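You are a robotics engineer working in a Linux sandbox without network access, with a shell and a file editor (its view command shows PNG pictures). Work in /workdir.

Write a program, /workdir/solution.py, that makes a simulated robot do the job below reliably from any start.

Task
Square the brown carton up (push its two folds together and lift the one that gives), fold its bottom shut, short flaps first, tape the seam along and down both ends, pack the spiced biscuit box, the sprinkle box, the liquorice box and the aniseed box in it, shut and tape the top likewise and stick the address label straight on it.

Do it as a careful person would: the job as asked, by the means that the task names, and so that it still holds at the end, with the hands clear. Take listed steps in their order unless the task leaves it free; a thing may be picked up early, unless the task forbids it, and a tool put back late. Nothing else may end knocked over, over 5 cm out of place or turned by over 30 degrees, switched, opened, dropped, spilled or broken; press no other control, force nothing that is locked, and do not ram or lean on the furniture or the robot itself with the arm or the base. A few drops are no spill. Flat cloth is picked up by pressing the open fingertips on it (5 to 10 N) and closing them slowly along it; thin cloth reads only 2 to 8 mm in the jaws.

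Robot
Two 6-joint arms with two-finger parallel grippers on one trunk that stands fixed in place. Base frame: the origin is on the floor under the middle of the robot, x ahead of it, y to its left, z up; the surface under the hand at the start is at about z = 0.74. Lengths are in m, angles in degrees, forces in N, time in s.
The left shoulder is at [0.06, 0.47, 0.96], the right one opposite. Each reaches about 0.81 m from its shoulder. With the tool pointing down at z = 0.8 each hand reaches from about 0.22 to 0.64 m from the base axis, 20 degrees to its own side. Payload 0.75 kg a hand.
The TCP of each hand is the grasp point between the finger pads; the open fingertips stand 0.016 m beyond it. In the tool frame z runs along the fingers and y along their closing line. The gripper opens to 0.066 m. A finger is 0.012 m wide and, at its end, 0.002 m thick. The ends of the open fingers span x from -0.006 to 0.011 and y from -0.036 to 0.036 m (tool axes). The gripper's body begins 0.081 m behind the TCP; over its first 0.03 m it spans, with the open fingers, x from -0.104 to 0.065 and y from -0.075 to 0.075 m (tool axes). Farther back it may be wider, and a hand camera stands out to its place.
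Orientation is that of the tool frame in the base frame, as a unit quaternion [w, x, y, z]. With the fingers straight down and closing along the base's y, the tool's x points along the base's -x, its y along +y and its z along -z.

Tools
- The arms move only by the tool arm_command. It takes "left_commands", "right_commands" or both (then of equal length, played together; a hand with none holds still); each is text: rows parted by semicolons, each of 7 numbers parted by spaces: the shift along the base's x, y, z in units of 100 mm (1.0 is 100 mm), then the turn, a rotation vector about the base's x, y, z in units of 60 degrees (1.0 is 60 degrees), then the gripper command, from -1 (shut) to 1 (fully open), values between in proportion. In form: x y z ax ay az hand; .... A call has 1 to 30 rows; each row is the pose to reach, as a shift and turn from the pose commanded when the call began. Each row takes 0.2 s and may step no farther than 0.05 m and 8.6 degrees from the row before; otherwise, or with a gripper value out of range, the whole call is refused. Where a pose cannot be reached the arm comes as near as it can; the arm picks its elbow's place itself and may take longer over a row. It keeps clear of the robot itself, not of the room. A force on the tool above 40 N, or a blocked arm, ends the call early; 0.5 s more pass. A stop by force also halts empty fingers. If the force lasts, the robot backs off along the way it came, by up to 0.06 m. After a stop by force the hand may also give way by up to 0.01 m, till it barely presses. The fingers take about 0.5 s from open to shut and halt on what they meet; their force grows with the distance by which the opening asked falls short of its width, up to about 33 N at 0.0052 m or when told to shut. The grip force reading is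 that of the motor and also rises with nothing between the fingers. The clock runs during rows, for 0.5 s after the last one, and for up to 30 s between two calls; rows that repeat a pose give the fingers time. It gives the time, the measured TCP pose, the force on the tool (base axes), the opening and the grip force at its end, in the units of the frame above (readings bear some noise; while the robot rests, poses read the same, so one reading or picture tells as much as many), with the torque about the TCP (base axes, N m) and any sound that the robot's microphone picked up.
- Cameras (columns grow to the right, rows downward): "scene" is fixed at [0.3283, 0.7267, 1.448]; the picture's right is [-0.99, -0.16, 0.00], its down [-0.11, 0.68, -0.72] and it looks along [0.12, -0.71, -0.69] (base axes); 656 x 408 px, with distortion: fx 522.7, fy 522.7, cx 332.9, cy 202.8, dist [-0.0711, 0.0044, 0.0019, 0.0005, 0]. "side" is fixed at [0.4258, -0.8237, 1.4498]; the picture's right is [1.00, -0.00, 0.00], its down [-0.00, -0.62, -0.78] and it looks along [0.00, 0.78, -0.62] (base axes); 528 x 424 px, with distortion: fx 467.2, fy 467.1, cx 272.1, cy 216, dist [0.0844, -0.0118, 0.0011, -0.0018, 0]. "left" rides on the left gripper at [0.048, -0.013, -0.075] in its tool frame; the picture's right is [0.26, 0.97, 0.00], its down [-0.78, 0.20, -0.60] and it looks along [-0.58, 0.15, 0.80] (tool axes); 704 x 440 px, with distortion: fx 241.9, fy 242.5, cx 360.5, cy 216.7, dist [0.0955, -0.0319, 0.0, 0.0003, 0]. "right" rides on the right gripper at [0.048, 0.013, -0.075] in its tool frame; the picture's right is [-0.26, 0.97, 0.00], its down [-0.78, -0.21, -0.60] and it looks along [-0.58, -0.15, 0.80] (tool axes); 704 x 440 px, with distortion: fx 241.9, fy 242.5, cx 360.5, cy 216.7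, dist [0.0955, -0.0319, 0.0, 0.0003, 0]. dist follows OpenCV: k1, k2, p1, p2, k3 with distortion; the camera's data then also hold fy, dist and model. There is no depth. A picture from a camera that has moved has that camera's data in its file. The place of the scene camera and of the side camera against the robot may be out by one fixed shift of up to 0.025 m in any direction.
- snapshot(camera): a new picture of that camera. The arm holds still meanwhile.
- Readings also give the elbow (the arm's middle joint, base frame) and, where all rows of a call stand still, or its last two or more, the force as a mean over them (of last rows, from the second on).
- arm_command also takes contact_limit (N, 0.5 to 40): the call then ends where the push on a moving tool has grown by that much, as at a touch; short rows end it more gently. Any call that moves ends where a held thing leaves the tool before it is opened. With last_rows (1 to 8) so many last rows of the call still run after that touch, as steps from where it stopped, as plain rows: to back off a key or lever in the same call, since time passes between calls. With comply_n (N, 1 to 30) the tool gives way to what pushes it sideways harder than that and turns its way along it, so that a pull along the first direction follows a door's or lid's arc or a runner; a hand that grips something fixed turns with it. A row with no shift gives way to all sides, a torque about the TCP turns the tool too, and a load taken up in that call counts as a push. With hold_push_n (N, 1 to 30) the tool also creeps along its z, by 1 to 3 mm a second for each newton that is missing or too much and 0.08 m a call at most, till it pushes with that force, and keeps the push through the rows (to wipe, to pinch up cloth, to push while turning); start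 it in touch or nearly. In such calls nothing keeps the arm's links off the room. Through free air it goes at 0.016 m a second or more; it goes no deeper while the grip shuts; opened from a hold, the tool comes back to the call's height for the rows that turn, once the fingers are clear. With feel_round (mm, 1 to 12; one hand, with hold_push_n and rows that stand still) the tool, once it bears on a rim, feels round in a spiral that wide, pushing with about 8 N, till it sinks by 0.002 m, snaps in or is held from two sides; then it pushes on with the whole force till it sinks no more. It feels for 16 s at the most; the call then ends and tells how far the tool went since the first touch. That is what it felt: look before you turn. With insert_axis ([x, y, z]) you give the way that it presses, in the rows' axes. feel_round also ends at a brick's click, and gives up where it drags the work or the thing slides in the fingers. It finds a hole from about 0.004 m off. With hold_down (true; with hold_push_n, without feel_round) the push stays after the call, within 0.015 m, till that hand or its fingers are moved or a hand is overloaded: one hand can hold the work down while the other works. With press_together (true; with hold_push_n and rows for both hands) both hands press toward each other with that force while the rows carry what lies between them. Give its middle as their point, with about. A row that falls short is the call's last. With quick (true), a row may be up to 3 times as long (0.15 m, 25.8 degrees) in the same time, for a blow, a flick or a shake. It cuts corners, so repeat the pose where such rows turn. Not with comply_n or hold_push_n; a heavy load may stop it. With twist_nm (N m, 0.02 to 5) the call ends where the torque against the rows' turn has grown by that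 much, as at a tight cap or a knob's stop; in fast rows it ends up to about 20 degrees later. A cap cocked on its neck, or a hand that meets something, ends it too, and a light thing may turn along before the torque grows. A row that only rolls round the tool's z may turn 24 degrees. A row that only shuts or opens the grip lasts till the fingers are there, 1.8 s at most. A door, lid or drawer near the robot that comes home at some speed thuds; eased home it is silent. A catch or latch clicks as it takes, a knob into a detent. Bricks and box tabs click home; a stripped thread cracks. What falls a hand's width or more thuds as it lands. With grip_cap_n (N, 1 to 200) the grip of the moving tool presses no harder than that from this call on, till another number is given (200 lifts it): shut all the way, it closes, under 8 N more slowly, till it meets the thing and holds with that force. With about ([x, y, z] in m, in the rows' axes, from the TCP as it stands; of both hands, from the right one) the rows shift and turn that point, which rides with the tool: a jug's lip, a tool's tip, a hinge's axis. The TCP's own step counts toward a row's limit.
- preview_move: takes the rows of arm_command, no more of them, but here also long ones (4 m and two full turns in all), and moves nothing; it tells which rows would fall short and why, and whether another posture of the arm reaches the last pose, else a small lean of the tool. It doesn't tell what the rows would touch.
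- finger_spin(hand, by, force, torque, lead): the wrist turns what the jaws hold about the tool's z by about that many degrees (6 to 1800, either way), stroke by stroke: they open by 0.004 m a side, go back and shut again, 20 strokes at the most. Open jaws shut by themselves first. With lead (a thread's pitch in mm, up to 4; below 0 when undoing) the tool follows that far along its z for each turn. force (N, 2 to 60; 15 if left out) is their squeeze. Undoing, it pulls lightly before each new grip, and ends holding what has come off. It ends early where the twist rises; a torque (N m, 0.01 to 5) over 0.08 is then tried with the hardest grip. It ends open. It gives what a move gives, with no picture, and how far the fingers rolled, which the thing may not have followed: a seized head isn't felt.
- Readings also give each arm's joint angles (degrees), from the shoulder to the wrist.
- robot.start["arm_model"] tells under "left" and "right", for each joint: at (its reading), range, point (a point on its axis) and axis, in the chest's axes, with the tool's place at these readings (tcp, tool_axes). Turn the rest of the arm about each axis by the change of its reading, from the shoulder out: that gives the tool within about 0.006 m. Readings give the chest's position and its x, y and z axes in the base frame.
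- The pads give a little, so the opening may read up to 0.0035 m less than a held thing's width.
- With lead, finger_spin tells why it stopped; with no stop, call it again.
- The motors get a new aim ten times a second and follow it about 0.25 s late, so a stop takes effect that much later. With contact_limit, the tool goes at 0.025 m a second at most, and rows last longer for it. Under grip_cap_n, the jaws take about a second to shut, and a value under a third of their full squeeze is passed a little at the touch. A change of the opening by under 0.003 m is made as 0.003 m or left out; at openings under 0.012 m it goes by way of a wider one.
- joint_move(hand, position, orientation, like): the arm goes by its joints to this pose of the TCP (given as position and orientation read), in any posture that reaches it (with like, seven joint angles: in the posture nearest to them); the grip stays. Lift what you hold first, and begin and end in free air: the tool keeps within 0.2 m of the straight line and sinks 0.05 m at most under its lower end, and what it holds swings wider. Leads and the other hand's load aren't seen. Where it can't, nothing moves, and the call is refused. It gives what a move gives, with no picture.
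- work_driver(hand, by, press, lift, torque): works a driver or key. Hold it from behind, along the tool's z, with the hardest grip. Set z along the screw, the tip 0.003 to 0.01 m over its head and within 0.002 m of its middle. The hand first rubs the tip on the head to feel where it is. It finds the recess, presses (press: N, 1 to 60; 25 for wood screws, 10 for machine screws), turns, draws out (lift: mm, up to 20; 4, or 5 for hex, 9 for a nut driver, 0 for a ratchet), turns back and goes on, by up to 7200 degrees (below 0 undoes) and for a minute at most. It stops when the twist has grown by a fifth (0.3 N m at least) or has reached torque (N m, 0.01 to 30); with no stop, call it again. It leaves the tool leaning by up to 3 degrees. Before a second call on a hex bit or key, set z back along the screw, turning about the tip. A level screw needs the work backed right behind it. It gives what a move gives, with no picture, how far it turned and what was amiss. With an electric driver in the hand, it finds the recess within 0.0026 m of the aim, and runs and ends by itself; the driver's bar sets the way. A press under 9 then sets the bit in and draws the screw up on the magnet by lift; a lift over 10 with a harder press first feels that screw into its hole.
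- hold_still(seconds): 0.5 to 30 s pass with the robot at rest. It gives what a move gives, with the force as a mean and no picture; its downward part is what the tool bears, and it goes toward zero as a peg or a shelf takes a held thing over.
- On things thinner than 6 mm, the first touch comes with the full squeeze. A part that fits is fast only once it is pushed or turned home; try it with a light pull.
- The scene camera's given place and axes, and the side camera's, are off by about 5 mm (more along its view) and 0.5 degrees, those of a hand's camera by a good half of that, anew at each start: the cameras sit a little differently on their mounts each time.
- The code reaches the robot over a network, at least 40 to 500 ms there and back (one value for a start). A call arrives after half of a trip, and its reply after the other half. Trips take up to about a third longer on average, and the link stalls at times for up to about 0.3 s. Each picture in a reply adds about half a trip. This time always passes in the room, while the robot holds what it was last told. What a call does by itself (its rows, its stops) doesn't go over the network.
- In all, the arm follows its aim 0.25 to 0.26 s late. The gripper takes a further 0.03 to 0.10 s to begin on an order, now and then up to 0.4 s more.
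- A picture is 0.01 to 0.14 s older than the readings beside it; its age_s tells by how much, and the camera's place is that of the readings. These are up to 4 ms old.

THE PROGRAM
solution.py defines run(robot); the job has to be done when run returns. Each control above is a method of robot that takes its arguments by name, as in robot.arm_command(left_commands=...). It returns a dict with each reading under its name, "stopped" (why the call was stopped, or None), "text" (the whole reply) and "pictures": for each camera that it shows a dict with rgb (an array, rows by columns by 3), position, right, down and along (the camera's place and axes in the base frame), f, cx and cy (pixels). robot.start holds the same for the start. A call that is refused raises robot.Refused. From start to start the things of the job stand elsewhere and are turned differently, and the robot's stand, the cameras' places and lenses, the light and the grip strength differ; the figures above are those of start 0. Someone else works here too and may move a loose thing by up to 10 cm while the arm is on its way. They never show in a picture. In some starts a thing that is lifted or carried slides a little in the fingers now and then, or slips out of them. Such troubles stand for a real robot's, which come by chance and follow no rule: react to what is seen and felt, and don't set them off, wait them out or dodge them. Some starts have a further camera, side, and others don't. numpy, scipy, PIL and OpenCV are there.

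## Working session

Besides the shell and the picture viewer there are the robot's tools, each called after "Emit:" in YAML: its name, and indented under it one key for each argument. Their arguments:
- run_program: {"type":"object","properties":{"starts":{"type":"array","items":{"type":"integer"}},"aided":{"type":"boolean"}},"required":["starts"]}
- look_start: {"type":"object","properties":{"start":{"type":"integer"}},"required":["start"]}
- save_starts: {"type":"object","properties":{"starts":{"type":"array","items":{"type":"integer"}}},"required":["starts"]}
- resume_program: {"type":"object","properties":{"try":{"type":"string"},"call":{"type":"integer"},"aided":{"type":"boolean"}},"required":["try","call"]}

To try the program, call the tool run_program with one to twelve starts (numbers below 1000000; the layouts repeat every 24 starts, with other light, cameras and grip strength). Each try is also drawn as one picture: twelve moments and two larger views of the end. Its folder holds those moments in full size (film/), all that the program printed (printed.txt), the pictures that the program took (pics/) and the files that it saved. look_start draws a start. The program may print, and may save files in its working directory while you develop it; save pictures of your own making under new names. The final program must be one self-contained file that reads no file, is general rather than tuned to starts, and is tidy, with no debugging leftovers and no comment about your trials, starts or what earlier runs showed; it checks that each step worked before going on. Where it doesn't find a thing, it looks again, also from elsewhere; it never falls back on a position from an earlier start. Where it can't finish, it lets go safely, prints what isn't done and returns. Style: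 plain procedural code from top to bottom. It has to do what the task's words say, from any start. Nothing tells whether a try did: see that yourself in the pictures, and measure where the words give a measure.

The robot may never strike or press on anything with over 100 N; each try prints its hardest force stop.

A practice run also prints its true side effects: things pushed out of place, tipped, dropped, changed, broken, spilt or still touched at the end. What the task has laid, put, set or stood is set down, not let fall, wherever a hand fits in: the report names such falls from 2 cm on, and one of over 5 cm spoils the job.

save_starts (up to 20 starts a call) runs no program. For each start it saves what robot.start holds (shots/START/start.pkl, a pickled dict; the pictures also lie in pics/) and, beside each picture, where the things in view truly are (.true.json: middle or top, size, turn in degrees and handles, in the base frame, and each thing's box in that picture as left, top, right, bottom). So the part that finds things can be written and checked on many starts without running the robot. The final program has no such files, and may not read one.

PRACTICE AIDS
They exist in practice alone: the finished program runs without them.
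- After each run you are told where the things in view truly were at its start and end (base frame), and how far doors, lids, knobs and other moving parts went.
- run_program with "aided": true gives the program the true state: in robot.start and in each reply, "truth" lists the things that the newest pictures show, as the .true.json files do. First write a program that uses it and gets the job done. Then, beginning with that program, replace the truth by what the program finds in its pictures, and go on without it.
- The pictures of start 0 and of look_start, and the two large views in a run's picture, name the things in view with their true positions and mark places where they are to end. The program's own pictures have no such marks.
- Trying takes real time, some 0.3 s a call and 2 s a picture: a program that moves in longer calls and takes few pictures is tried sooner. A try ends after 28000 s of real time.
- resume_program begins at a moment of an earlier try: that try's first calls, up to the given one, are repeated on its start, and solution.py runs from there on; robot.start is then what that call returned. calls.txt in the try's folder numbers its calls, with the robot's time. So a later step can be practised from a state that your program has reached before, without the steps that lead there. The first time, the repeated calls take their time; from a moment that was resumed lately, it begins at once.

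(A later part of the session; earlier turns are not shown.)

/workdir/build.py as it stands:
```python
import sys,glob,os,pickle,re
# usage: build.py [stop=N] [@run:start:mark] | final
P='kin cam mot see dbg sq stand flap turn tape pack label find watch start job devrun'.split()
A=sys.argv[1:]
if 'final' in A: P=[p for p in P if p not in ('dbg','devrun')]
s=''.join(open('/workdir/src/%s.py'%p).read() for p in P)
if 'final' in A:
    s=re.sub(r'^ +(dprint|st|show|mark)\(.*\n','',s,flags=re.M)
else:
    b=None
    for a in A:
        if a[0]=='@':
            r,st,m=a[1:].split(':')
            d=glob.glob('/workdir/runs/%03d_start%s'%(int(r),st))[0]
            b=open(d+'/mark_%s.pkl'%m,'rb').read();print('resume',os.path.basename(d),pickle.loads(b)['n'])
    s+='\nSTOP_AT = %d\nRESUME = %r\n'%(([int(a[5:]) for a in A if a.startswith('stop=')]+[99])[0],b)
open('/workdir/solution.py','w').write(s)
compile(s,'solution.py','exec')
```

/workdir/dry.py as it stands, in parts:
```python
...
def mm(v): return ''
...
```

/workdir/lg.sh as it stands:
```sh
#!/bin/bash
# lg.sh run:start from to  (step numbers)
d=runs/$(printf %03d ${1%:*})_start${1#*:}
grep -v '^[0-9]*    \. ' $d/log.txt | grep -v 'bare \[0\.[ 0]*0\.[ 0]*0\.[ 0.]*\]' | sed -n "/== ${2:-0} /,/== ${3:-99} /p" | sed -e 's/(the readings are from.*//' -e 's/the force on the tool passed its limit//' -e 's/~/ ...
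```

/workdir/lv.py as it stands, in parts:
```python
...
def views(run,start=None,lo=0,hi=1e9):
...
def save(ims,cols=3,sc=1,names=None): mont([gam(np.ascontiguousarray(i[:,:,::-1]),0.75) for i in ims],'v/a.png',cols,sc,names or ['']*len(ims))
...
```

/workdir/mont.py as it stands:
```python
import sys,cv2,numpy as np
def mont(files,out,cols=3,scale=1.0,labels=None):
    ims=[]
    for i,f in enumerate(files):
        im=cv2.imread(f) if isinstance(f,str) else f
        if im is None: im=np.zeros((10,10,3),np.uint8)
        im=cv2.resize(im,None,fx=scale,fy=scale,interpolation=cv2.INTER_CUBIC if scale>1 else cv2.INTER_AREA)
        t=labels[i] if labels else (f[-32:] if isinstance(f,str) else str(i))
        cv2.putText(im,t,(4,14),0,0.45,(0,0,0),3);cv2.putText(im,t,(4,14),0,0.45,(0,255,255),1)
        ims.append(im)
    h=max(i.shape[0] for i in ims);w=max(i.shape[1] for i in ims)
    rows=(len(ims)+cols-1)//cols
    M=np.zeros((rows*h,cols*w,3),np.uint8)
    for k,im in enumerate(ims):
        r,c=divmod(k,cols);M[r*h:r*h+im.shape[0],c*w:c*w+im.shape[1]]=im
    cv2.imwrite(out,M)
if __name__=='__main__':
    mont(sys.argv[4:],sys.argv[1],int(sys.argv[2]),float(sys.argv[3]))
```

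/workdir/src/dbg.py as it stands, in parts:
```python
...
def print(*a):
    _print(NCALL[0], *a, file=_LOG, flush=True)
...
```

```bash
cd /workdir && sed -i '37s/.*/                q0=s.q[h]+SAG*levers(h,s.q[h]);q=nearest_joints(h,T,q0)/' dry.py && python3 t6.py q 4 9 15 19 | cut -c1-170; python3 build.py
```

```text
= 4 ['slide 20 10', 'slide -23 2']
= 9 ['aside']
he liquorice box calls 6 rows 47 hand-hand 161 | l lim 31 q5 95 reach 70 table 374 deck 176 | r lim 1 q5 5 reach 21 table 27 deck 155 |
= 15 ['nudge', 'aside']
ick the label on calls 37 rows 315 hand-hand 64 | l lim 27 q5 21 reach 92 table 90 deck 80 | r lim 13 q5 0 reach 4 table 61 deck 78 |
= 19 ['slide 40 10', 'aside', 'slide -41 2']
```

Emit:
run_program:
  starts: [0,2,4,7,9,11,15,18]
  aided: true

```text
start 0: the program ran to its end; ended at 1070 s after 709 calls; force stops 0; side effects: none; picture: runs/118_start0/film.png
truly, at the start (base frame, m): brown carton middle [0.339, -0.108, 0.742], turned -88.0 degrees; spiced biscuit box middle [0.395, 0.128, 0.76], turned 179.0 degrees; brown carton inside top [0.294, -0.109, 0.828], turned -88.0 degrees; sprinkle box middle [0.26, 0.277, 0.76], turned -170.0 degrees; liquorice box middle [0.46, 0.296, 0.755], turned -80.0 degrees; aniseed box middle [0.536, 0.037, 0.756], turned 128.0 degrees; address label middle [0.635, -0.374, 0.815], turned -123.0 degrees; brown carton back wall middle [0.343, -0.278, 0.752], turned to 178.0 degrees (shut 90.0, open 0.0); brown carton back top flap middle [0.437, -0.276, 0.752], turned to 0.0 degrees (shut 90.0, open 0.0); brown carton front top flap middle [0.432, -0.106, 0.742], turned to 0.0 degrees (shut 90.0, open 0.0); brown carton left wall middle [0.338, -0.073, 0.749], turned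 to 2.0 degrees (shut 90.0, open 0.0); brown carton right wall middle [0.344, -0.313, 0.745], turned to 2.0 degrees (shut 90.0, open 0.0); brown carton left top flap middle [0.428, -0.071, 0.749], turned to 0.0 degrees (shut 90.0, open 0.0); brown carton right top flap middle [0.434, -0.311, 0.745], turned to -0.0 degrees (shut 90.0, open 0.0); brown carton back bottom flap middle [0.249, -0.28, 0.752], turned to 0.0 degrees (shut 90.0, open 0.0); brown carton front bottom flap middle [0.245, -0.111, 0.742], turned to 0.0 degrees (shut 90.0, open 0.0)
truly, at the end (base frame, m): brown carton middle [0.468, 0.038, 0.792], turned -90.0 degrees; spiced biscuit box middle [0.5, 0.447, 0.76], turned 20.0 degrees; sprinkle box middle [0.26, 0.277, 0.76], turned -170.0 degrees; liquorice box middle [0.46, 0.296, 0.755], turned -80.0 degrees; aniseed box middle [0.559, 0.328, 0.756], turned 103.0 degrees; address label middle [0.635, -0.374, 0.815], turned -123.0 degrees; brown carton left top flap middle [0.381, 0.158, 0.882], turned to -0.0 degrees (shut 90.0, open 0.0); brown carton right top flap middle [0.382, -0.086, 0.882], turned to 0.0 degrees (shut 90.0, open 0.0); brown carton left wall middle [0.381, 0.158, 0.792], turned to 88.7 degrees (shut 90.0, open 0.0); brown carton back top flap middle [0.295, 0.034, 0.886], turned to 0.9 degrees (shut 90.0, open 0.0); brown carton right wall middle [0.382, -0.086, 0.792], turned to 88.7 degrees (shut 90.0, open 0.0); brown carton front top flap middle [0.468, 0.038, 0.886], turned to 0.8 degrees (shut 90.0, open 0.0); brown carton back wall middle [0.295, 0.034, 0.792], turned to 91.3 degrees (shut 90.0, open 0.0); brown carton right bottom flap middle [0.381, -0.043, 0.746], turned to 89.9 degrees (shut 90.0, open 0.0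); blue tape gun middle [0.415, -0.544, 0.769], turned -34.0 degrees; label feeder middle [0.657, -0.388, 0.777], turned -123.0 degrees
truly, parts that move: brown carton back wall turns from 90 (shut) to 0 (open) degrees: 178 at the start, 45 to 178 on the way, 91.3 at the end; brown carton back top flap turns from 90 (shut) to 0 (open) degrees: 0 at the start, -0.7 to 2.5 on the way, 0.9 at the end; brown carton front top flap turns from 90 (shut) to 0 (open) degrees: 0 at the start, -0.2 to 1.6 on the way, 0.8 at the end; brown carton left wall turns from 90 (shut) to 0 (open) degrees: 2 at the start, 2 to 135 on the way, 88.7 at the end; brown carton right wall turns from 90 (shut) to 0 (open) degrees: 2 at the start, 2 to 135 on the way, 88.7 at the end; brown carton left top flap turns from 90 (shut) to 0 (open) degrees: 0 at the start, 0 to 0 on the way, -0 at the end; brown carton right top flap turns from 90 (shut) to 0 (open) degrees: -0 at the start, -0 to -0 on the way, 0 at the end; brown carton back bottom flap turns from 90 (shut) to 0 (open) degrees: 0 at the start, -15 to 90.3 on the way, 90.2 at the end
NOT DONE pack the spiced biscuit box

start 2: the program ran to its end; ended at 1384 s after 721 calls; force stops 0; side effects: none; picture: runs/118_start2/film.png
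truly, at the start (base frame, m): brown carton middle [0.4, -0.065, 0.742], turned -90.0 degrees; spiced biscuit box middle [0.401, 0.118, 0.76], turned 16.0 degrees; brown carton inside top [0.355, -0.065, 0.828], turned -90.0 degrees; sprinkle box middle [0.431, 0.268, 0.76], turned 179.0 degrees; liquorice box middle [0.598, -0.08, 0.755], turned -176.0 degrees; aniseed box middle [0.613, 0.228, 0.756], turned -121.0 degrees; address label middle [0.615, -0.42, 0.815], turned -90.0 degrees; brown carton front bottom flap middle [0.306, -0.065, 0.742], turned to 0.0 degrees (shut 90.0, open 0.0); brown carton back bottom flap middle [0.306, -0.235, 0.752], turned to 0.0 degrees (shut 90.0, open 0.0); brown carton left bottom flap middle [0.31, -0.03, 0.749], turned to 0.0 degrees (shut 90.0, open 0.0); brown carton back wall middle [0.4, -0.235, 0.752], turned to 178.0 degrees (shut 90.0, open 0.0); brown carton left wall middle [0.4, -0.03, 0.749], turned to 2.0 degrees (shut 90.0, open 0.0); brown carton right bottom flap middle [0.31, -0.27, 0.745], turned to -0.0 degrees (shut 90.0, open 0.0); brown carton right wall middle [0.4, -0.27, 0.745], turned to 2.0 degrees (shut 90.0, open 0.0); brown carton front top flap middle [0.494, -0.065, 0.742], turned to 0.0 degrees (shut 90.0, open 0.0); brown carton back top flap middle [0.494, -0.235, 0.752], turned to 0.0 degrees (shut 90.0, open 0.0)
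truly, at the end (base frame, m): brown carton middle [0.457, -0.023, 0.792], turned -67.0 degrees; address label middle [0.338, -0.077, 0.845], turned 23.0 degrees; brown carton right top flap middle [0.408, -0.13, 0.836], turned to 93.7 degrees (shut 90.0, open 0.0); brown carton right wall middle [0.425, -0.17, 0.792], turned to 89.0 degrees (shut 90.0, open 0.0); brown carton back top flap middle [0.338, -0.076, 0.843], turned to 90.2 degrees (shut 90.0, open 0.0); brown carton back wall middle [0.298, -0.093, 0.792], turned to 91.0 degrees (shut 90.0, open 0.0); brown carton front top flap middle [0.418, -0.039, 0.843], turned to 90.2 degrees (shut 90.0, open 0.0); brown carton left wall middle [0.331, 0.055, 0.792], turned to 89.0 degrees (shut 90.0, open 0.0); blue tape gun middle [0.409, -0.494, 0.769], turned -10.0 degrees; brown carton left top flap middle [0.348, 0.015, 0.839], turned to 89.9 degrees (shut 90.0, open 0.0); label feeder middle [0.641, -0.42, 0.777], turned -90.0 degrees
truly, parts that move: brown carton front bottom flap turns from 90 (shut) to 0 (open) degrees: 0 at the start, -3 to 90.3 on the way, 90 at the end; brown carton back bottom flap turns from 90 (shut) to 0 (open) degrees: 0 at the start, -15.1 to 90.3 on the way, 90 at the end; brown carton left bottom flap turns from 90 (shut) to 0 (open) degrees: 0 at the start, 0 to 99.1 on the way, 89.7 at the end; brown carton back wall turns from 90 (shut) to 0 (open) degrees: 178 at the start, 45 to 178 on the way, 91 at the end; brown carton left wall turns from 90 (shut) to 0 (open) degrees: 2 at the start, 2 to 135 on the way, 89 at the end; brown carton right bottom flap turns from 90 (shut) to 0 (open) degrees: -0 at the start, -0 to 143.1 on the way, 89.7 at the end; brown carton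 right wall turns from 90 (shut) to 0 (open) degrees: 2 at the start, 2 to 135 on the way, 89 at the end; brown carton front top flap turns from 90 (shut) to 0 (open) degrees: 0 at the start, -3.2 to 90.3 on the way, 90.2 at the end
all done

start 4: the program ran to its end; ended at 1214 s after 619 calls; force stops 0; side effects: none; picture: runs/118_start4/film.png
truly, at the start (base frame, m): brown carton middle [0.35, 0.015, 0.742], turned -66.0 degrees; spiced biscuit box middle [0.279, 0.335, 0.76], turned 45.0 degrees; brown carton inside top [0.309, -0.003, 0.828], turned -66.0 degrees; sprinkle box middle [0.412, 0.25, 0.76], turned 66.0 degrees; liquorice box middle [0.548, 0.125, 0.755], turned 92.0 degrees; aniseed box middle [0.567, 0.337, 0.756], turned -142.0 degrees; address label middle [0.588, -0.298, 0.815], turned -98.0 degrees; brown carton back bottom flap middle [0.332, -0.178, 0.752], turned to 0.0 degrees (shut 90.0, open 0.0); brown carton back wall middle [0.418, -0.141, 0.752], turned to 178.0 degrees (shut 90.0, open 0.0); brown carton front bottom flap middle [0.264, -0.023, 0.742], turned to 0.0 degrees (shut 90.0, open 0.0); brown carton left bottom flap middle [0.254, 0.011, 0.749], turned to 0.0 degrees (shut 90.0, open 0.0); brown carton left wall middle [0.336, 0.047, 0.749], turned to 2.0 degrees (shut 90.0, open 0.0); brown carton back top flap middle [0.504, -0.103, 0.752], turned to 0.0 degrees (shut 90.0, open 0.0); brown carton front top flap middle [0.436, 0.052, 0.742], turned to 0.0 degrees (shut 90.0, open 0.0); brown carton left top flap middle [0.419, 0.083, 0.749], turned to 0.0 degrees (shut 90.0, open 0.0); blue tape gun middle [0.366, -0.365, 0.769], turned -1.0 degrees
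truly, at the end (base frame, m): brown carton middle [0.26, -0.062, 0.876], turned -57.0 degrees; spiced biscuit box middle [0.279, 0.335, 0.76], turned 45.0 degrees; sprinkle box middle [0.419, 0.322, 0.76], turned -112.0 degrees; liquorice box middle [0.476, 0.443, 0.755], turned 176.0 degrees; aniseed box middle [0.567, 0.337, 0.756], turned -142.0 degrees; address label middle [0.588, -0.298, 0.815], turned -98.0 degrees; brown carton right bottom flap middle [0.376, -0.081, 0.925], turned to 87.1 degrees (shut 90.0, open 0.0); brown carton right wall middle [0.399, -0.117, 0.876], turned to 89.9 degrees (shut 90.0, open 0.0); brown carton front bottom flap middle [0.286, -0.045, 0.958], turned to 45.0 degrees (shut 90.0, open 0.0); brown carton left wall middle [0.267, 0.088, 0.876], turned to 89.9 degrees (shut 90.0, open 0.0); brown carton left bottom flap middle [0.291, 0.051, 0.926], turned to 87.0 degrees (shut 90.0, open 0.0); blue tape gun middle [0.397, -0.361, 0.769], turned -19.0 degrees; brown carton back bottom flap middle [0.38, 0.015, 0.957], turned to 46.6 degrees (shut 90.0, open 0.0); brown carton right top flap middle [0.399, -0.117, 0.787], turned to -0.0 degrees (shut 90.0, open 0.0); brown carton back wall middle [0.406, 0.032, 0.876], turned to 90.1 degrees (shut 90.0, open 0.0); brown carton left top flap middle [0.267, 0.088, 0.787], turned to 0.0 degrees (shut 90.0, open 0.0)
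truly, parts that move: brown carton back bottom flap turns from 90 (shut) to 0 (open) degrees: 0 at the start, -15.1 to 83.2 on the way, 46.6 at the end; brown carton back wall turns from 90 (shut) to 0 (open) degrees: 178 at the start, 45 to 178 on the way, 90.1 at the end; brown carton front bottom flap turns from 90 (shut) to 0 (open) degrees: 0 at the start, -2.5 to 88.7 on the way, 45 at the end; brown carton left bottom flap turns from 90 (shut) to 0 (open) degrees: 0 at the start, 0 to 95.8 on the way, 87 at the end; brown carton left wall turns from 90 (shut) to 0 (open) degrees: 2 at the start, 2 to 135 on the way, 89.9 at the end; brown carton back top flap turns from 90 (shut) to 0 (open) degrees: 0 at the start, -1.6 to 2.8 on the way, 1.3 at the end; brown carton front top flap turns from 90 (shut) to 0 (open) degrees: 0 at the start, -2.4 to 3 on the way, -1.4 at the end; brown carton left top flap turns from 90 (shut) to 0 (open) degrees: 0 at the start, 0 to 0 on the way, 0 at the end
NOT DONE tape the bottom

start 7: the program ran to its end; ended at 1391 s after 878 calls; force stops 1, the hardest at 40 N; side effects: none; picture: runs/118_start7/film.png
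truly, at the start (base frame, m): brown carton middle [0.496, -0.112, 0.742], turned -95.0 degrees; spiced biscuit box middle [0.43, 0.342, 0.76], turned -55.0 degrees; brown carton inside top [0.452, -0.108, 0.828], turned -95.0 degrees; sprinkle box middle [0.399, 0.182, 0.76], turned -74.0 degrees; liquorice box middle [0.64, 0.105, 0.755], turned -92.0 degrees; aniseed box middle [0.625, 0.239, 0.756], turned 71.0 degrees; address label middle [0.771, -0.378, 0.815], turned -94.0 degrees; brown carton back bottom flap middle [0.388, -0.273, 0.752], turned to 0.0 degrees (shut 90.0, open 0.0); brown carton front bottom flap middle [0.403, -0.104, 0.742], turned to 0.0 degrees (shut 90.0, open 0.0); brown carton left bottom flap middle [0.409, -0.069, 0.749], turned to 0.0 degrees (shut 90.0, open 0.0); brown carton back wall middle [0.481, -0.281, 0.752], turned to 178.0 degrees (shut 90.0, open 0.0); brown carton left wall middle [0.499, -0.077, 0.749], turned to 2.0 degrees (shut 90.0, open 0.0); brown carton back top flap middle [0.575, -0.289, 0.752], turned to 0.0 degrees (shut 90.0, open 0.0); brown carton front top flap middle [0.59, -0.12, 0.742], turned to 0.0 degrees (shut 90.0, open 0.0); brown carton left top flap middle [0.589, -0.085, 0.749], turned to 0.0 degrees (shut 90.0, open 0.0); blue tape gun middle [0.541, -0.518, 0.769], turned -12.0 degrees
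truly, at the end (base frame, m): brown carton middle [0.526, -0.015, 0.792], turned -66.0 degrees; address label middle [0.403, -0.065, 0.845], turned 24.0 degrees; brown carton right top flap middle [0.479, -0.124, 0.837], turned to 92.5 degrees (shut 90.0, open 0.0); brown carton back top flap middle [0.409, -0.071, 0.843], turned to 90.2 degrees (shut 90.0, open 0.0); brown carton back wall middle [0.369, -0.089, 0.792], turned to 91.2 degrees (shut 90.0, open 0.0); brown carton right wall middle [0.498, -0.163, 0.792], turned to 88.8 degrees (shut 90.0, open 0.0); brown carton left wall middle [0.398, 0.059, 0.792], turned to 88.8 degrees (shut 90.0, open 0.0); brown carton left top flap middle [0.416, 0.02, 0.839], turned to 89.9 degrees (shut 90.0, open 0.0); brown carton front top flap middle [0.487, -0.032, 0.843], turned to 90.2 degrees (shut 90.0, open 0.0); blue tape gun middle [0.545, -0.52, 0.769], turned -13.0 degrees
truly, parts that move: brown carton back bottom flap turns from 90 (shut) to 0 (open) degrees: 0 at the start, -13.8 to 90.3 on the way, 90 at the end; brown carton front bottom flap turns from 90 (shut) to 0 (open) degrees: 0 at the start, -3 to 90.3 on the way, 90 at the end; brown carton left bottom flap turns from 90 (shut) to 0 (open) degrees: 0 at the start, -0.3 to 103.7 on the way, 89.7 at the end; brown carton back wall turns from 90 (shut) to 0 (open) degrees: 178 at the start, 45 to 178 on the way, 91.2 at the end; brown carton left wall turns from 90 (shut) to 0 (open) degrees: 2 at the start, 2 to 135 on the way, 88.8 at the end; brown carton back top flap turns from 90 (shut) to 0 (open) degrees: 0 at the start, -9.2 to 90.3 on the way, 90.2 at the end; brown carton front top flap turns from 90 (shut) to 0 (open) degrees: 0 at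 the start, -3.5 to 90.3 on the way, 90.2 at the end; brown carton left top flap turns from 90 (shut) to 0 (open) degrees: 0 at the start, 0 to 102.5 on the way, 89.9 at the end
all done

start 9: the program ran to its end; ended at 531 s after 336 calls; force stops 0; side effects: none; picture: runs/118_start9/film.png
truly, at the start (base frame, m): brown carton middle [0.4, 0.085, 0.742], turned -90.0 degrees; spiced biscuit box middle [0.409, 0.431, 0.76], turned -92.0 degrees; brown carton inside top [0.355, 0.085, 0.828], turned -90.0 degrees; sprinkle box middle [0.404, 0.282, 0.76], turned 164.0 degrees; liquorice box middle [0.595, 0.325, 0.755], turned 17.0 degrees; aniseed box middle [0.593, -0.02, 0.756], turned 51.0 degrees; address label middle [0.615, -0.27, 0.815], turned -90.0 degrees; brown carton left bottom flap middle [0.31, 0.12, 0.749], turned to 0.0 degrees (shut 90.0, open 0.0); brown carton left wall middle [0.4, 0.12, 0.749], turned to 2.0 degrees (shut 90.0, open 0.0); brown carton front bottom flap middle [0.306, 0.085, 0.742], turned to 0.0 degrees (shut 90.0, open 0.0); brown carton left top flap middle [0.49, 0.12, 0.749], turned to 0.0 degrees (shut 90.0, open 0.0); brown carton front top flap middle [0.494, 0.085, 0.742], turned to 0.0 degrees (shut 90.0, open 0.0); blue tape gun middle [0.409, -0.343, 0.769], turned -10.0 degrees
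truly, at the end (base frame, m): brown carton middle [0.333, -0.165, 0.876], turned -42.0 degrees; spiced biscuit box middle [0.409, 0.431, 0.76], turned -92.0 degrees; sprinkle box middle [0.404, 0.282, 0.76], turned 164.0 degrees; liquorice box middle [0.595, 0.325, 0.755], turned 17.0 degrees; aniseed box middle [0.593, -0.02, 0.756], turned 51.0 degrees; address label middle [0.615, -0.27, 0.815], turned -90.0 degrees; brown carton front bottom flap middle [0.353, -0.142, 0.958], turned to 43.4 degrees (shut 90.0, open 0.0); brown carton right bottom flap middle [0.45, -0.152, 0.925], turned to 87.3 degrees (shut 90.0, open 0.0); brown carton right wall middle [0.482, -0.18, 0.876], turned to 89.7 degrees (shut 90.0, open 0.0); brown carton back bottom flap middle [0.427, -0.059, 0.956], turned to 47.5 degrees (shut 90.0, open 0.0); blue tape gun middle [0.371, -0.357, 0.769], turned -5.0 degrees; brown carton left bottom flap middle [0.332, -0.048, 0.926], turned to 86.9 degrees (shut 90.0, open 0.0); brown carton front top flap middle [0.333, -0.165, 0.783], turned to -0.4 degrees (shut 90.0, open 0.0); brown carton right top flap middle [0.482, -0.181, 0.787], turned to 0.0 degrees (shut 90.0, open 0.0); brown carton left wall middle [0.3, -0.019, 0.876], turned to 89.7 degrees (shut 90.0, open 0.0); brown carton back wall middle [0.449, -0.035, 0.876], turned to 90.3 degrees (shut 90.0, open 0.0)
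truly, parts that move: brown carton left bottom flap turns from 90 (shut) to 0 (open) degrees: 0 at the start, 0 to 100 on the way, 86.9 at the end; brown carton left wall turns from 90 (shut) to 0 (open) degrees: 2 at the start, 2 to 135 on the way, 89.7 at the end; brown carton front bottom flap turns from 90 (shut) to 0 (open) degrees: 0 at the start, -3.1 to 87.8 on the way, 43.4 at the end; brown carton left top flap turns from 90 (shut) to 0 (open) degrees: 0 at the start, 0 to 0 on the way, -0 at the end; brown carton front top flap turns from 90 (shut) to 0 (open) degrees: 0 at the start, -1.8 to 1.8 on the way, -0.4 at the end; brown carton right wall turns from 90 (shut) to 0 (open) degrees: 2 at the start, 2 to 91.9 on the way, 89.7 at the end; brown carton back bottom flap turns from 90 (shut) to 0 (open) degrees: 0 at the start, -14.5 to 85.9 on the way, 47.5 at the end; brown carton back wall turns from 90 (shut) to 0 (open) degrees: 178 at the start, 45 to 178 on the way, 90.3 at the end
NOT DONE tape the bottom

start 11: the program ran to its end; ended at 250 s after 165 calls; force stops 0; side effects: none; picture: runs/118_start11/film.png
truly, at the start (base frame, m): brown carton middle [0.362, 0.106, 0.742], turned -81.0 degrees; spiced biscuit box middle [0.388, 0.316, 0.76], turned 8.0 degrees; brown carton inside top [0.318, 0.099, 0.828], turned -81.0 degrees; sprinkle box middle [0.542, 0.435, 0.76], turned -15.0 degrees; liquorice box middle [0.653, 0.115, 0.755], turned -112.0 degrees; aniseed box middle [0.574, 0.249, 0.756], turned 3.0 degrees; address label middle [0.676, -0.27, 0.815], turned -86.0 degrees; brown carton back wall middle [0.389, -0.062, 0.752], turned to 178.0 degrees (shut 90.0, open 0.0); brown carton back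 bottom flap middle [0.296, -0.077, 0.752], turned to 0.0 degrees (shut 90.0, open 0.0); brown carton back top flap middle [0.482, -0.047, 0.752], turned to 0.0 degrees (shut 90.0, open 0.0); brown carton front bottom flap middle [0.269, 0.091, 0.742], turned to 0.0 degrees (shut 90.0, open 0.0); brown carton left wall middle [0.356, 0.14, 0.749], turned to 2.0 degrees (shut 90.0, open 0.0); brown carton left bottom flap middle [0.267, 0.126, 0.749], turned to 0.0 degrees (shut 90.0, open 0.0); brown carton front top flap middle [0.454, 0.121, 0.742], turned to 0.0 degrees (shut 90.0, open 0.0); brown carton left top flap middle [0.445, 0.155, 0.749], turned to 0.0 degrees (shut 90.0, open 0.0); blue tape gun middle [0.444, -0.3, 0.769], turned -10.0 degrees
truly, at the end (base frame, m): brown carton middle [0.362, 0.106, 0.742], turned -81.0 degrees; spiced biscuit box middle [0.388, 0.316, 0.76], turned 8.0 degrees; brown carton inside top [0.318, 0.099, 0.828], turned -81.0 degrees; sprinkle box middle [0.542, 0.435, 0.76], turned -15.0 degrees; liquorice box middle [0.7, 0.12, 0.755], turned -66.0 degrees; aniseed box middle [0.574, 0.249, 0.756], turned 3.0 degrees; address label middle [0.676, -0.27, 0.815], turned -86.0 degrees; blue tape gun middle [0.444, -0.3, 0.769], turned -10.0 degrees; brown carton left wall middle [0.356, 0.14, 0.749], turned to 2.0 degrees (shut 90.0, open 0.0); brown carton left bottom flap middle [0.267, 0.126, 0.749], turned to 0.0 degrees (shut 90.0, open 0.0); brown carton left top flap middle [0.445, 0.155, 0.749], turned to 0.0 degrees (shut 90.0, open 0.0); brown carton right bottom flap middle [0.306, -0.111, 0.745], turned to -0.0 degrees (shut 90.0, open 0.0); brown carton front bottom flap middle [0.269, 0.091, 0.742], turned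 to 0.0 degrees (shut 90.0, open 0.0); brown carton right wall middle [0.395, -0.097, 0.745], turned to 2.0 degrees (shut 90.0, open 0.0); brown carton back bottom flap middle [0.296, -0.077, 0.752], turned to 0.0 degrees (shut 90.0, open 0.0); brown carton front top flap middle [0.454, 0.121, 0.742], turned to 0.0 degrees (shut 90.0, open 0.0)
truly, parts that move: brown carton back wall turns from 90 (shut) to 0 (open) degrees: 178 at the start, 178 to 178 on the way, 178 at the end; brown carton back bottom flap turns from 90 (shut) to 0 (open) degrees: 0 at the start, 0 to 0 on the way, 0 at the end; brown carton back top flap turns from 90 (shut) to 0 (open) degrees: 0 at the start, 0 to 0 on the way, 0 at the end; brown carton front bottom flap turns from 90 (shut) to 0 (open) degrees: 0 at the start, 0 to 0 on the way, 0 at the end; brown carton left wall turns from 90 (shut) to 0 (open) degrees: 2 at the start, 2 to 2 on the way, 2 at the end; brown carton left bottom flap turns from 90 (shut) to 0 (open) degrees: 0 at the start, 0 to 0 on the way, 0 at the end; brown carton front top flap turns from 90 (shut) to 0 (open) degrees: 0 at the start, 0 to 0 on the way, 0 at the end; brown carton left top flap turns from 90 (shut) to 0 (open) degrees: 0 at the start, 0 to 0 on the way, 0 at the end
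NOT DONE make room round the liquorice box

start 15: the program ran to its end; ended at 279 s after 171 calls; force stops 0; side effects: none; picture: runs/118_start15/film.png
truly, at the start (base frame, m): brown carton middle [0.405, 0.013, 0.742], turned -77.0 degrees; spiced biscuit box middle [0.343, 0.317, 0.76], turned 86.0 degrees; brown carton inside top [0.362, 0.002, 0.828], turned -77.0 degrees; sprinkle box middle [0.541, 0.359, 0.76], turned -97.0 degrees; liquorice box middle [0.639, -0.077, 0.755], turned 131.0 degrees; aniseed box middle [0.596, 0.095, 0.756], turned -77.0 degrees; address label middle [0.713, -0.361, 0.815], turned -97.0 degrees; brown carton left bottom flap middle [0.309, 0.026, 0.749], turned to 0.0 degrees (shut 90.0, open 0.0); brown carton left wall middle [0.397, 0.047, 0.749], turned to 2.0 degrees (shut 90.0, open 0.0); brown carton front bottom flap middle [0.314, -0.009, 0.742], turned to 0.0 degrees (shut 90.0, open 0.0); brown carton left top flap middle [0.485, 0.067, 0.749], turned to 0.0 degrees (shut 90.0, open 0.0); brown carton front top flap middle [0.496, 0.034, 0.742], turned to 0.0 degrees (shut 90.0, open 0.0); brown carton back bottom flap middle [0.352, -0.174, 0.752], turned to 0.0 degrees (shut 90.0, open 0.0); brown carton back wall middle [0.444, -0.153, 0.752], turned to 178.0 degrees (shut 90.0, open 0.0); blue tape gun middle [0.396, -0.373, 0.769], turned -10.0 degrees
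truly, at the end (base frame, m): spiced biscuit box middle [0.343, 0.317, 0.76], turned 86.0 degrees; brown carton inside top [0.362, 0.002, 0.828], turned -77.0 degrees; sprinkle box middle [0.541, 0.359, 0.76], turned -97.0 degrees; liquorice box middle [0.654, -0.031, 0.755], turned 174.0 degrees; aniseed box middle [0.596, 0.095, 0.756], turned -77.0 degrees; address label middle [0.713, -0.361, 0.815], turned -97.0 degrees; blue tape gun middle [0.396, -0.373, 0.769], turned -10.0 degrees; brown carton right bottom flap middle [0.364, -0.207, 0.745], turned to -0.0 degrees (shut 90.0, open 0.0); brown carton back bottom flap middle [0.352, -0.174, 0.752], turned to 0.0 degrees (shut 90.0, open 0.0); brown carton back wall middle [0.444, -0.153, 0.752], turned to 178.0 degrees (shut 90.0, open 0.0); brown carton left wall middle [0.397, 0.047, 0.749], turned to 2.0 degrees (shut 90.0, open 0.0); brown carton back top flap middle [0.535, -0.132, 0.752], turned to 0.0 degrees (shut 90.0, open 0.0); brown carton left bottom flap middle [0.309, 0.026, 0.749], turned to 0.0 degrees (shut 90.0, open 0.0); brown carton left top flap middle [0.485, 0.067, 0.749], turned to 0.0 degrees (shut 90.0, open 0.0); brown carton front bottom flap middle [0.314, -0.009, 0.742], turned to 0.0 degrees (shut 90.0, open 0.0); brown carton front top flap middle [0.496, 0.034, 0.742], turned to 0.0 degrees (shut 90.0, open 0.0)
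truly, parts that move: brown carton left bottom flap turns from 90 (shut) to 0 (open) degrees: 0 at the start, 0 to 0 on the way, 0 at the end; brown carton left wall turns from 90 (shut) to 0 (open) degrees: 2 at the start, 2 to 2 on the way, 2 at the end; brown carton front bottom flap turns from 90 (shut) to 0 (open) degrees: 0 at the start, 0 to 0 on the way, 0 at the end; brown carton left top flap turns from 90 (shut) to 0 (open) degrees: 0 at the start, 0 to 0 on the way, 0 at the end; brown carton front top flap turns from 90 (shut) to 0 (open) degrees: 0 at the start, 0 to 0 on the way, 0 at the end; brown carton back bottom flap turns from 90 (shut) to 0 (open) degrees: 0 at the start, 0 to 0 on the way, 0 at the end; brown carton back wall turns from 90 (shut) to 0 (open) degrees: 178 at the start, 178 to 178 on the way, 178 at the end; brown carton right bottom flap turns from 90 (shut) to 0 (open) degrees: -0 at the start, -0 to -0 on the way, -0 at the end
NOT DONE make room round the liquorice box

start 18: the program ran to its end; ended at 1300 s after 654 calls; force stops 0; side effects: none; picture: runs/118_start18/film.png
truly, at the start (base frame, m): brown carton middle [0.45, 0.035, 0.742], turned -90.0 degrees; spiced biscuit box middle [0.371, 0.256, 0.76], turned 163.0 degrees; brown carton inside top [0.405, 0.035, 0.828], turned -90.0 degrees; sprinkle box middle [0.468, 0.392, 0.76], turned 17.0 degrees; liquorice box middle [0.609, 0.355, 0.755], turned 0.0 degrees; aniseed box middle [0.637, 0.107, 0.756], turned -41.0 degrees; address label middle [0.665, -0.32, 0.815], turned -90.0 degrees; brown carton front bottom flap middle [0.356, 0.035, 0.742], turned to 0.0 degrees (shut 90.0, open 0.0); brown carton back bottom flap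 middle [0.356, -0.135, 0.752], turned to 0.0 degrees (shut 90.0, open 0.0); brown carton left bottom flap middle [0.36, 0.07, 0.749], turned to 0.0 degrees (shut 90.0, open 0.0); brown carton right bottom flap middle [0.36, -0.17, 0.745], turned to -0.0 degrees (shut 90.0, open 0.0); brown carton back wall middle [0.45, -0.135, 0.752], turned to 178.0 degrees (shut 90.0, open 0.0); brown carton left wall middle [0.45, 0.07, 0.749], turned to 2.0 degrees (shut 90.0, open 0.0); brown carton right wall middle [0.45, -0.17, 0.745], turned to 2.0 degrees (shut 90.0, open 0.0); brown carton left top flap middle [0.54, 0.07, 0.749], turned to 0.0 degrees (shut 90.0, open 0.0); brown carton front top flap middle [0.544, 0.035, 0.742], turned to 0.0 degrees (shut 90.0, open 0.0)
truly, at the end (base frame, m): brown carton middle [0.296, -0.075, 0.876], turned -46.0 degrees; spiced biscuit box middle [0.435, 0.281, 0.76], turned -177.0 degrees; brown carton inside top [0.358, -0.015, 0.921], turned -46.0 degrees; sprinkle box middle [0.468, 0.392, 0.76], turned 17.0 degrees; liquorice box middle [0.609, 0.355, 0.755], turned 0.0 degrees; aniseed box middle [0.333, 0.4, 0.756], turned -74.0 degrees; address label middle [0.665, -0.32, 0.815], turned -90.0 degrees; brown carton front bottom flap middle [0.321, -0.051, 0.953], turned to 53.2 degrees (shut 90.0, open 0.0); brown carton right bottom flap middle [0.413, -0.072, 0.925], turned to 87.6 degrees (shut 90.0, open 0.0); brown carton right wall middle [0.443, -0.103, 0.876], turned to 90.0 degrees (shut 90.0, open 0.0); brown carton left wall middle [0.275, 0.073, 0.876], turned to 90.0 degrees (shut 90.0, open 0.0); brown carton left bottom flap middle [0.304, 0.042, 0.925], turned to 87.5 degrees (shut 90.0, open 0.0);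 brown carton back bottom flap middle [0.397, 0.021, 0.953], turned to 52.4 degrees (shut 90.0, open 0.0); brown carton back wall middle [0.421, 0.045, 0.876], turned to 90.0 degrees (shut 90.0, open 0.0); blue tape gun middle [0.483, -0.36, 0.769], turned -8.0 degrees; brown carton right top flap middle [0.442, -0.103, 0.787], turned to -0.1 degrees (shut 90.0, open 0.0)
truly, parts that move: brown carton front bottom flap turns from 90 (shut) to 0 (open) degrees: 0 at the start, -2.9 to 90.3 on the way, 53.2 at the end; brown carton back bottom flap turns from 90 (shut) to 0 (open) degrees: 0 at the start, -15.1 to 90.3 on the way, 52.4 at the end; brown carton left bottom flap turns from 90 (shut) to 0 (open) degrees: 0 at the start, -0.3 to 101.7 on the way, 87.5 at the end; brown carton right bottom flap turns from 90 (shut) to 0 (open) degrees: -0 at the start, -0 to 141.2 on the way, 87.6 at the end; brown carton back wall turns from 90 (shut) to 0 (open) degrees: 178 at the start, 45 to 178 on the way, 90 at the end; brown carton left wall turns from 90 (shut) to 0 (open) degrees: 2 at the start, 2 to 135 on the way, 90 at the end; brown carton right wall turns from 90 (shut) to 0 (open) degrees: 2 at the start, 2 to 90.4 on the way, 90 at the end; brown carton left top flap turns from 90 (shut) to 0 (open) degrees: 0 at the start, 0 to 0.1 on the way, 0.1 at the end
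NOT DONE tape the bottom
```

```bash
cd /workdir && cat > lt.sh <<'E'
#!/bin/bash
# lt.sh run:start from to : terse log
./lg.sh $1 ${2:-0} ${3:-99} | sed -e 's/ | C\[.*//' -e 's/ | F\[.*//' | cut -c1-${W:-130}
E
chmod +x lt.sh; W=200 ./lt.sh 118:0 10 | head -24; echo; W=200 ./lt.sh 118:4 8 | head -24; echo;  W=200 ./lt.sh 118:9 8 | head -20; echo; W=200 ./lt.sh 118:18 8 | head -24
```

```text
386 == 10 pack the spiced biscuit box t=654
391 box spiced biscuit box left 0.90 0
394 gripped 53.3 8.9
395 STOP stopped in row 6 (left hand): the held thing left the tool; the commanded pose is now the measured one
406 watch q0.88 squat [382 34] y0 a1 [0 1 -2 -5] ERR 1 2 y0.8
408 inside 0.00
413 watch q0.89 squat [382 34] y0 a1 [0 1 -3 -1] ERR 1 2 y0.8
418 box spiced biscuit box left 0.89 5
422 gripped 53.6 9.0
424 STOP stopped in row 4 (left hand): the held thing left the tool; the commanded pose is now the measured one
435 watch q0.88 squat [382 34] y1 a1 [0 1 -3 -6] ERR 1 2 y1.0
437 inside 0.00
442 watch q0.88 squat [382 34] y0 a1 [0 1 -4 -2] ERR 1 2 y0.8
447 box spiced biscuit box left 0.34 23
452 search spiced biscuit box 0.92
452 Trouble: the spiced biscuit box is not where it was
463 watch q0.88 squat [382 35] y0 a1 [0 1 -3 -3] ERR 1 2 y0.9
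465 inside 0.00
470 watch q0.88 squat [382 34] y0 a1 [0 2 -3 -5] ERR 1 2 y1.0
475 box spiced biscuit box left 0.87 5
479 gripped 0.0 0.0
479 Trouble: the left hand does not hold what it should
490 watch q0.88 squat [382 34] y0 a1 [0 1 -7 -2] ERR 1 2 y0.7
492 inside 0.00

187 == 8 tape the bottom t=353
193 caged
194 shoved
200 watch q0.90 tall [385 -98] y48 a-2 [44 49 79 84] ERR -3 0 y0.5
205 search tape gun 0.95
210 gun 0.97 1
214 grasp 21.6
222 gun 0.97 5
225 grasp 21.8
230 held 0.83
234 bare [0.01 0. 0.372 0.122]
234 Trouble: the carton is not where it was
252 watch q0.93 tall [309 -7] y30 a-0 [45 46 82 84] ERR -2 -1 y1.1
258 caged
259 shoved
265 watch q0.88 tall [387 -101] y48 a-1 [44 48 82 83] ERR -1 -1 y0.5
270 search tape gun 0.98
276 gun 0.94 2
280 grasp 22.1
285 held 0.85
289 bare [0. 0. 0.357 0.173]
316 Trouble: the tape gun does not bear on the carton
334 watch q0.93 tall [340 0] y40 a-0 [45 47 84 79] ERR -3 -3 y0.7
337 cover 0.00 0 0

158 == 8 tape the bottom t=263
164 caged
165 shoved
171 watch q0.80 tall [384 -101] y48 a-2 [43 49 74 86] ERR -3 -1 y-0.7
176 search tape gun 0.99
182 gun 0.96 2
185 grasp 21.9
187 STOP stopped in row 5 (right hand): the held thing left the tool; the commanded pose is now the measured one
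192 TEXT right hand out of reach, approached as far as the arm can: row 18 (row 18: the arm can't take that pose from this posture; short by 0.003 m and 1.0 degrees) (array([34., -20., 120., 96., -2.,
192 Trouble: a move was cut short: out of reach
197 TEXT right hand out of reach, approached as far as the arm can: row 6 (row 6: the arm can't take that pose from this posture; short by 0.022 m and 7.0 degrees) (array([33., -27., 125., 146., -1., 
197 Trouble: a move was cut short: out of reach
209 watch q0.81 tall [425 -113] y52 a-1 [45 48 83 85] ERR -5 -1 y-0.2
217 caged
218 shoved
224 watch q0.82 tall [388 -103] y48 a-1 [43 47 81 85] ERR -4 -2 y0.2
229 search tape gun 0.99
231 TEXT right hand out of reach, approached as far as the arm can: row 17 (row 17: the arm would meet the robot's body; short by 0.016 m and 0.0 degrees) (array([43., 3., 154., 96., -33., 139.]), arr
235 gun 0.98 1
236 TEXT right hand out of reach, approached as far as the arm can: row 3 (row 3: the arm would meet the robot's body; short by 0.014 m and 0.0 degrees) (array([43., 3., 154., 95., -33., 139.]), array

188 == 8 tape the bottom t=343
194 caged
195 shoved
201 watch q0.95 tall [404 -98] y48 a-0 [47 47 83 85] ERR -2 -2 y-0.6
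206 search tape gun 0.97
212 gun 0.94 2
217 grasp 22.0
222 held 0.84
226 bare [0. 0. 0.168 0.102]
226 Trouble: the carton is not where it was
242 watch q0.91 tall [343 -44] y48 a-1 [46 47 82 84] ERR -3 -2 y-0.1
248 caged
249 shoved
255 watch q0.93 tall [402 -100] y49 a-0 [46 47 83 84] ERR -2 -2 y-0.6
260 search tape gun 0.97
266 gun 0.95 2
271 grasp 22.0
276 held 0.84
280 bare [0. 0. 0.173 0.077]
307 Trouble: the tape gun does not bear on the carton
324 watch q0.89 tall [343 -45] y51 a1 [53 54 81 80] ERR -1 -4 y-0.2
327 cover 0.00 0 0
332 watch q0.90 tall [342 -42] y51 a1 [53 54 80 81] ERR -2 -1 y-0.3
338 caged
```

```bash
cd /workdir && cat > t13.py <<'E'
from lv import *
for st,lo,hi in ((4,219,234),(18,209,226),(9,179,183)):
    V=views(118,st,lo,hi)
    for v in V:
        if v['camera']=='right': print(st,v['n'],v['q'].round(),mm(v['tool'][:3,3]), v['TR']['brown carton']['centre'])
V=views(118,4,219,234)+views(118,18,209,226)+views(118,9,179,183)
V=[v for v in V if v['camera']=='side'] or [v for v in V if v['camera']=='scene']
save([v['rgb'] for v in V],3,0.9,[str(v['n']) for v in V])
E
python3 t13.py; cat dry.py | sed -n 1,80p | cut -c1-220
```

```text
4 220 [ 38.   9. 151.  80. -31. 151.] 344 -377 810 [0.328, -0.16, 0.876]
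4 230 [ 18.  14.  67.  25.  66. -28.] 548 -237 1131 [0.238, -0.06, 0.876]
4 232 [ 18.  14.  67.  25.  66. -28.] 548 -237 1131 [0.238, -0.06, 0.876]
18 210 [ 23.  13. 142.  61. -19. 144.] 411 -382 805 [0.34, -0.163, 0.876]
18 222 [ 18.  20.  59.  21.  72. -30.] 560 -238 1115 [0.279, -0.108, 0.876]
18 224 [ 18.  20.  59.  21.  72. -30.] 560 -238 1115 [0.279, -0.108, 0.876]
9 180 [ 39.  10. 148.  83. -30. 143.] 353 -360 809 [0.377, -0.179, 0.876]
"""kinematic dry run: exec(open('dry.py').read()) after setting PARTS"""
import sys,pickle
import numpy as np
exec(''.join(open('/workdir/src/%s.py'%p).read() for p in PARTS))
np.set_printoptions(precision=3,suppress=True,linewidth=200)
RESUME=None
def to_quat(M): return np.roll(Rot.from_matrix(M).as_quat(), 1)
def mm(v): return ''
def box(x,y,z,n=4): return np.array([(a,b,c) for a in np.linspace(*x,n) for b in np.linspace(*y,n) for c in np.linspace(*z,n)])
def hand_cloud(w):
    f=[(x,s*(w/2+y),0.016-d) for d in np.linspace(0,0.085,8) for x in (-0.003-d*0.4*min(1,0.05/(d+1e-9)),0.008+d*0.27) for y in (0,0.002+d*0.4) for s in (1,-1)]
    cyl=[(r*np.cos(a),r*np.sin(a),z) for z,r in ((-0.1,0.033),(-0.12,0.033),(-0.14,0.033),(-0.16,0.035),(-0.18,0.04),(-0.2,0.04),(-0.23,0.035)) for a in np.arange(12)*np.pi/6]
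    return np.vstack([f,cyl,box((-0.025,0.025),(-0.075,0.075),(-0.095,-0.075),7),box((0.03,0.063),(-0.025,0.025),(-0.1,-0.072)),box((-0.12,-0.05),(-0.022,0.022),(-0.14,-0.095),5)])
class Dry:
    class Refused(Exception): pass
    def __init__(s,q=None):
        s.q=q or {'left':np.array([52.3,19,67.7,0.1,94.7,52.1]),'right':np.array([41.6,12.6,89.7,0.1,79.1,41.4])}
        s.cmd={h:fk(h,s.q[h]+SAG*levers(h,s.q[h])) for h in HANDS};s.w={h:0.066 for h in HANDS};s.t=0;s.n=0;s.log=[];s.start=s.reply();s.start['pictures']={};s.held={}
    def reply(s,text=''):
        r={'time':s.t,'stopped':None,'text':text}
        for h in HANDS:
            T=fk(h,s.q[h]);r.update({h+'_position':T[:3,3],h+'_orientation':to_quat(T[:3,:3]),h+'_joint angles':np.insert(s.q[h],2,0),h+'_ft_force':np.zeros(3),h+'_ft_torque':np.zeros(3),h+'_grip_width':max(s.w[h],0.003)
        return r
    def hold_still(s,seconds): s.t+=seconds;return s.reply()
    def joint_move(s): pass
    def cloud(s,h):
        T,e,w=fk(h,s.q[h],True)
        ring=np.array([[1,0,0],[-1,0,0],[0,1,0],[0,-1,0],[0,0,1],[0,0,-1]])*0.035
        return np.vstack([at(T,hand_cloud(s.w[h])),*([at(T,s.held[h])] if h in s.held else []),(np.linspace(e,w,10)[:,None]+ring).reshape(-1,3)])
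    def arm_command(s,**a):
        from scipy.spatial import cKDTree
        rows={h:np.array([[float(v) for v in r.split()] for r in a[h+'_commands'].split(';')]) for h in HANDS if h+'_commands' in a}
        A=dict(s.cmd);s.n+=1;bad=''
        for k in range(len(next(iter(rows.values())))):
            for h,R in rows.items():
                r=R[k];T=pose(A[h][:3,3]+r[:3]/10,cv2.Rodrigues(np.radians(r[3:6]*60))[0]@A[h][:3,:3]);s.cmd[h]=T;s.w[h]=(r[6]+1)*0.033
                q0=s.q[h]+SAG*levers(h,s.q[h]);q=nearest_joints(h,T,q0)
                if q is None or np.abs(q-q0).max()>70:
                    bad or print('DRY: %s unreachable/jump call %d row %d'%(h,s.n,k),T[:3,3],q0.round(),None if q is None else q.round());bad='out of reach'
                    if q is None: continue
                s.q[h]=q-SAG*levers(h,q)
            P={h:s.cloud(h) for h in HANDS};e={'n':s.n,'hh':cKDTree(P['left']).query(P['right'])[0].min()}
            for h in HANDS:
                q=s.q[h];p=P[h];w=fk(h,q,True)[2];body=p[64:]
                e[h]=(np.minimum(q-JOINT_LO,JOINT_HI-q).min(),abs(q[4]),0.604-np.linalg.norm(w-SHOULDER[h]),body[:,2].min()-TABLE,np.maximum(p[:,0]-0.15,p[:,2]-0.85).min(),q.copy(),fk(h,q),s.w[h])
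            s.log.append(e);s.t+=0.2
        s.t+=1
        return s.reply(bad)
    def report(s,name):
        L=s.log;s.log=[]
        if not L: return
        print('%-10s calls %d rows %d hand-hand %.0f |'%(name,len({e['n'] for e in L}),len(L),1000*min(e['hh'] for e in L)),*['%s lim %.0f q5 %.0f reach %.0f table %.0f deck %.0f |'%(h[0],*[min(e[h][i] for e in L)*m for 
        return L
def show(*a): pass
def dprint(*a): pass

def mark(*a): pass
GUN=np.vstack([box((-0.153,-0.02),(-0.027,-0.005),(-0.016,0.016),6),[(0.036+0.055*np.cos(a),0.007+0.055*np.sin(a),z) for a in np.arange(16)*np.pi/8 for z in (-0.029,0,0.029)],box((0.09,0.155),(-0.06,-0.02),(-0.029,0.029)
def st(*a): pass
```

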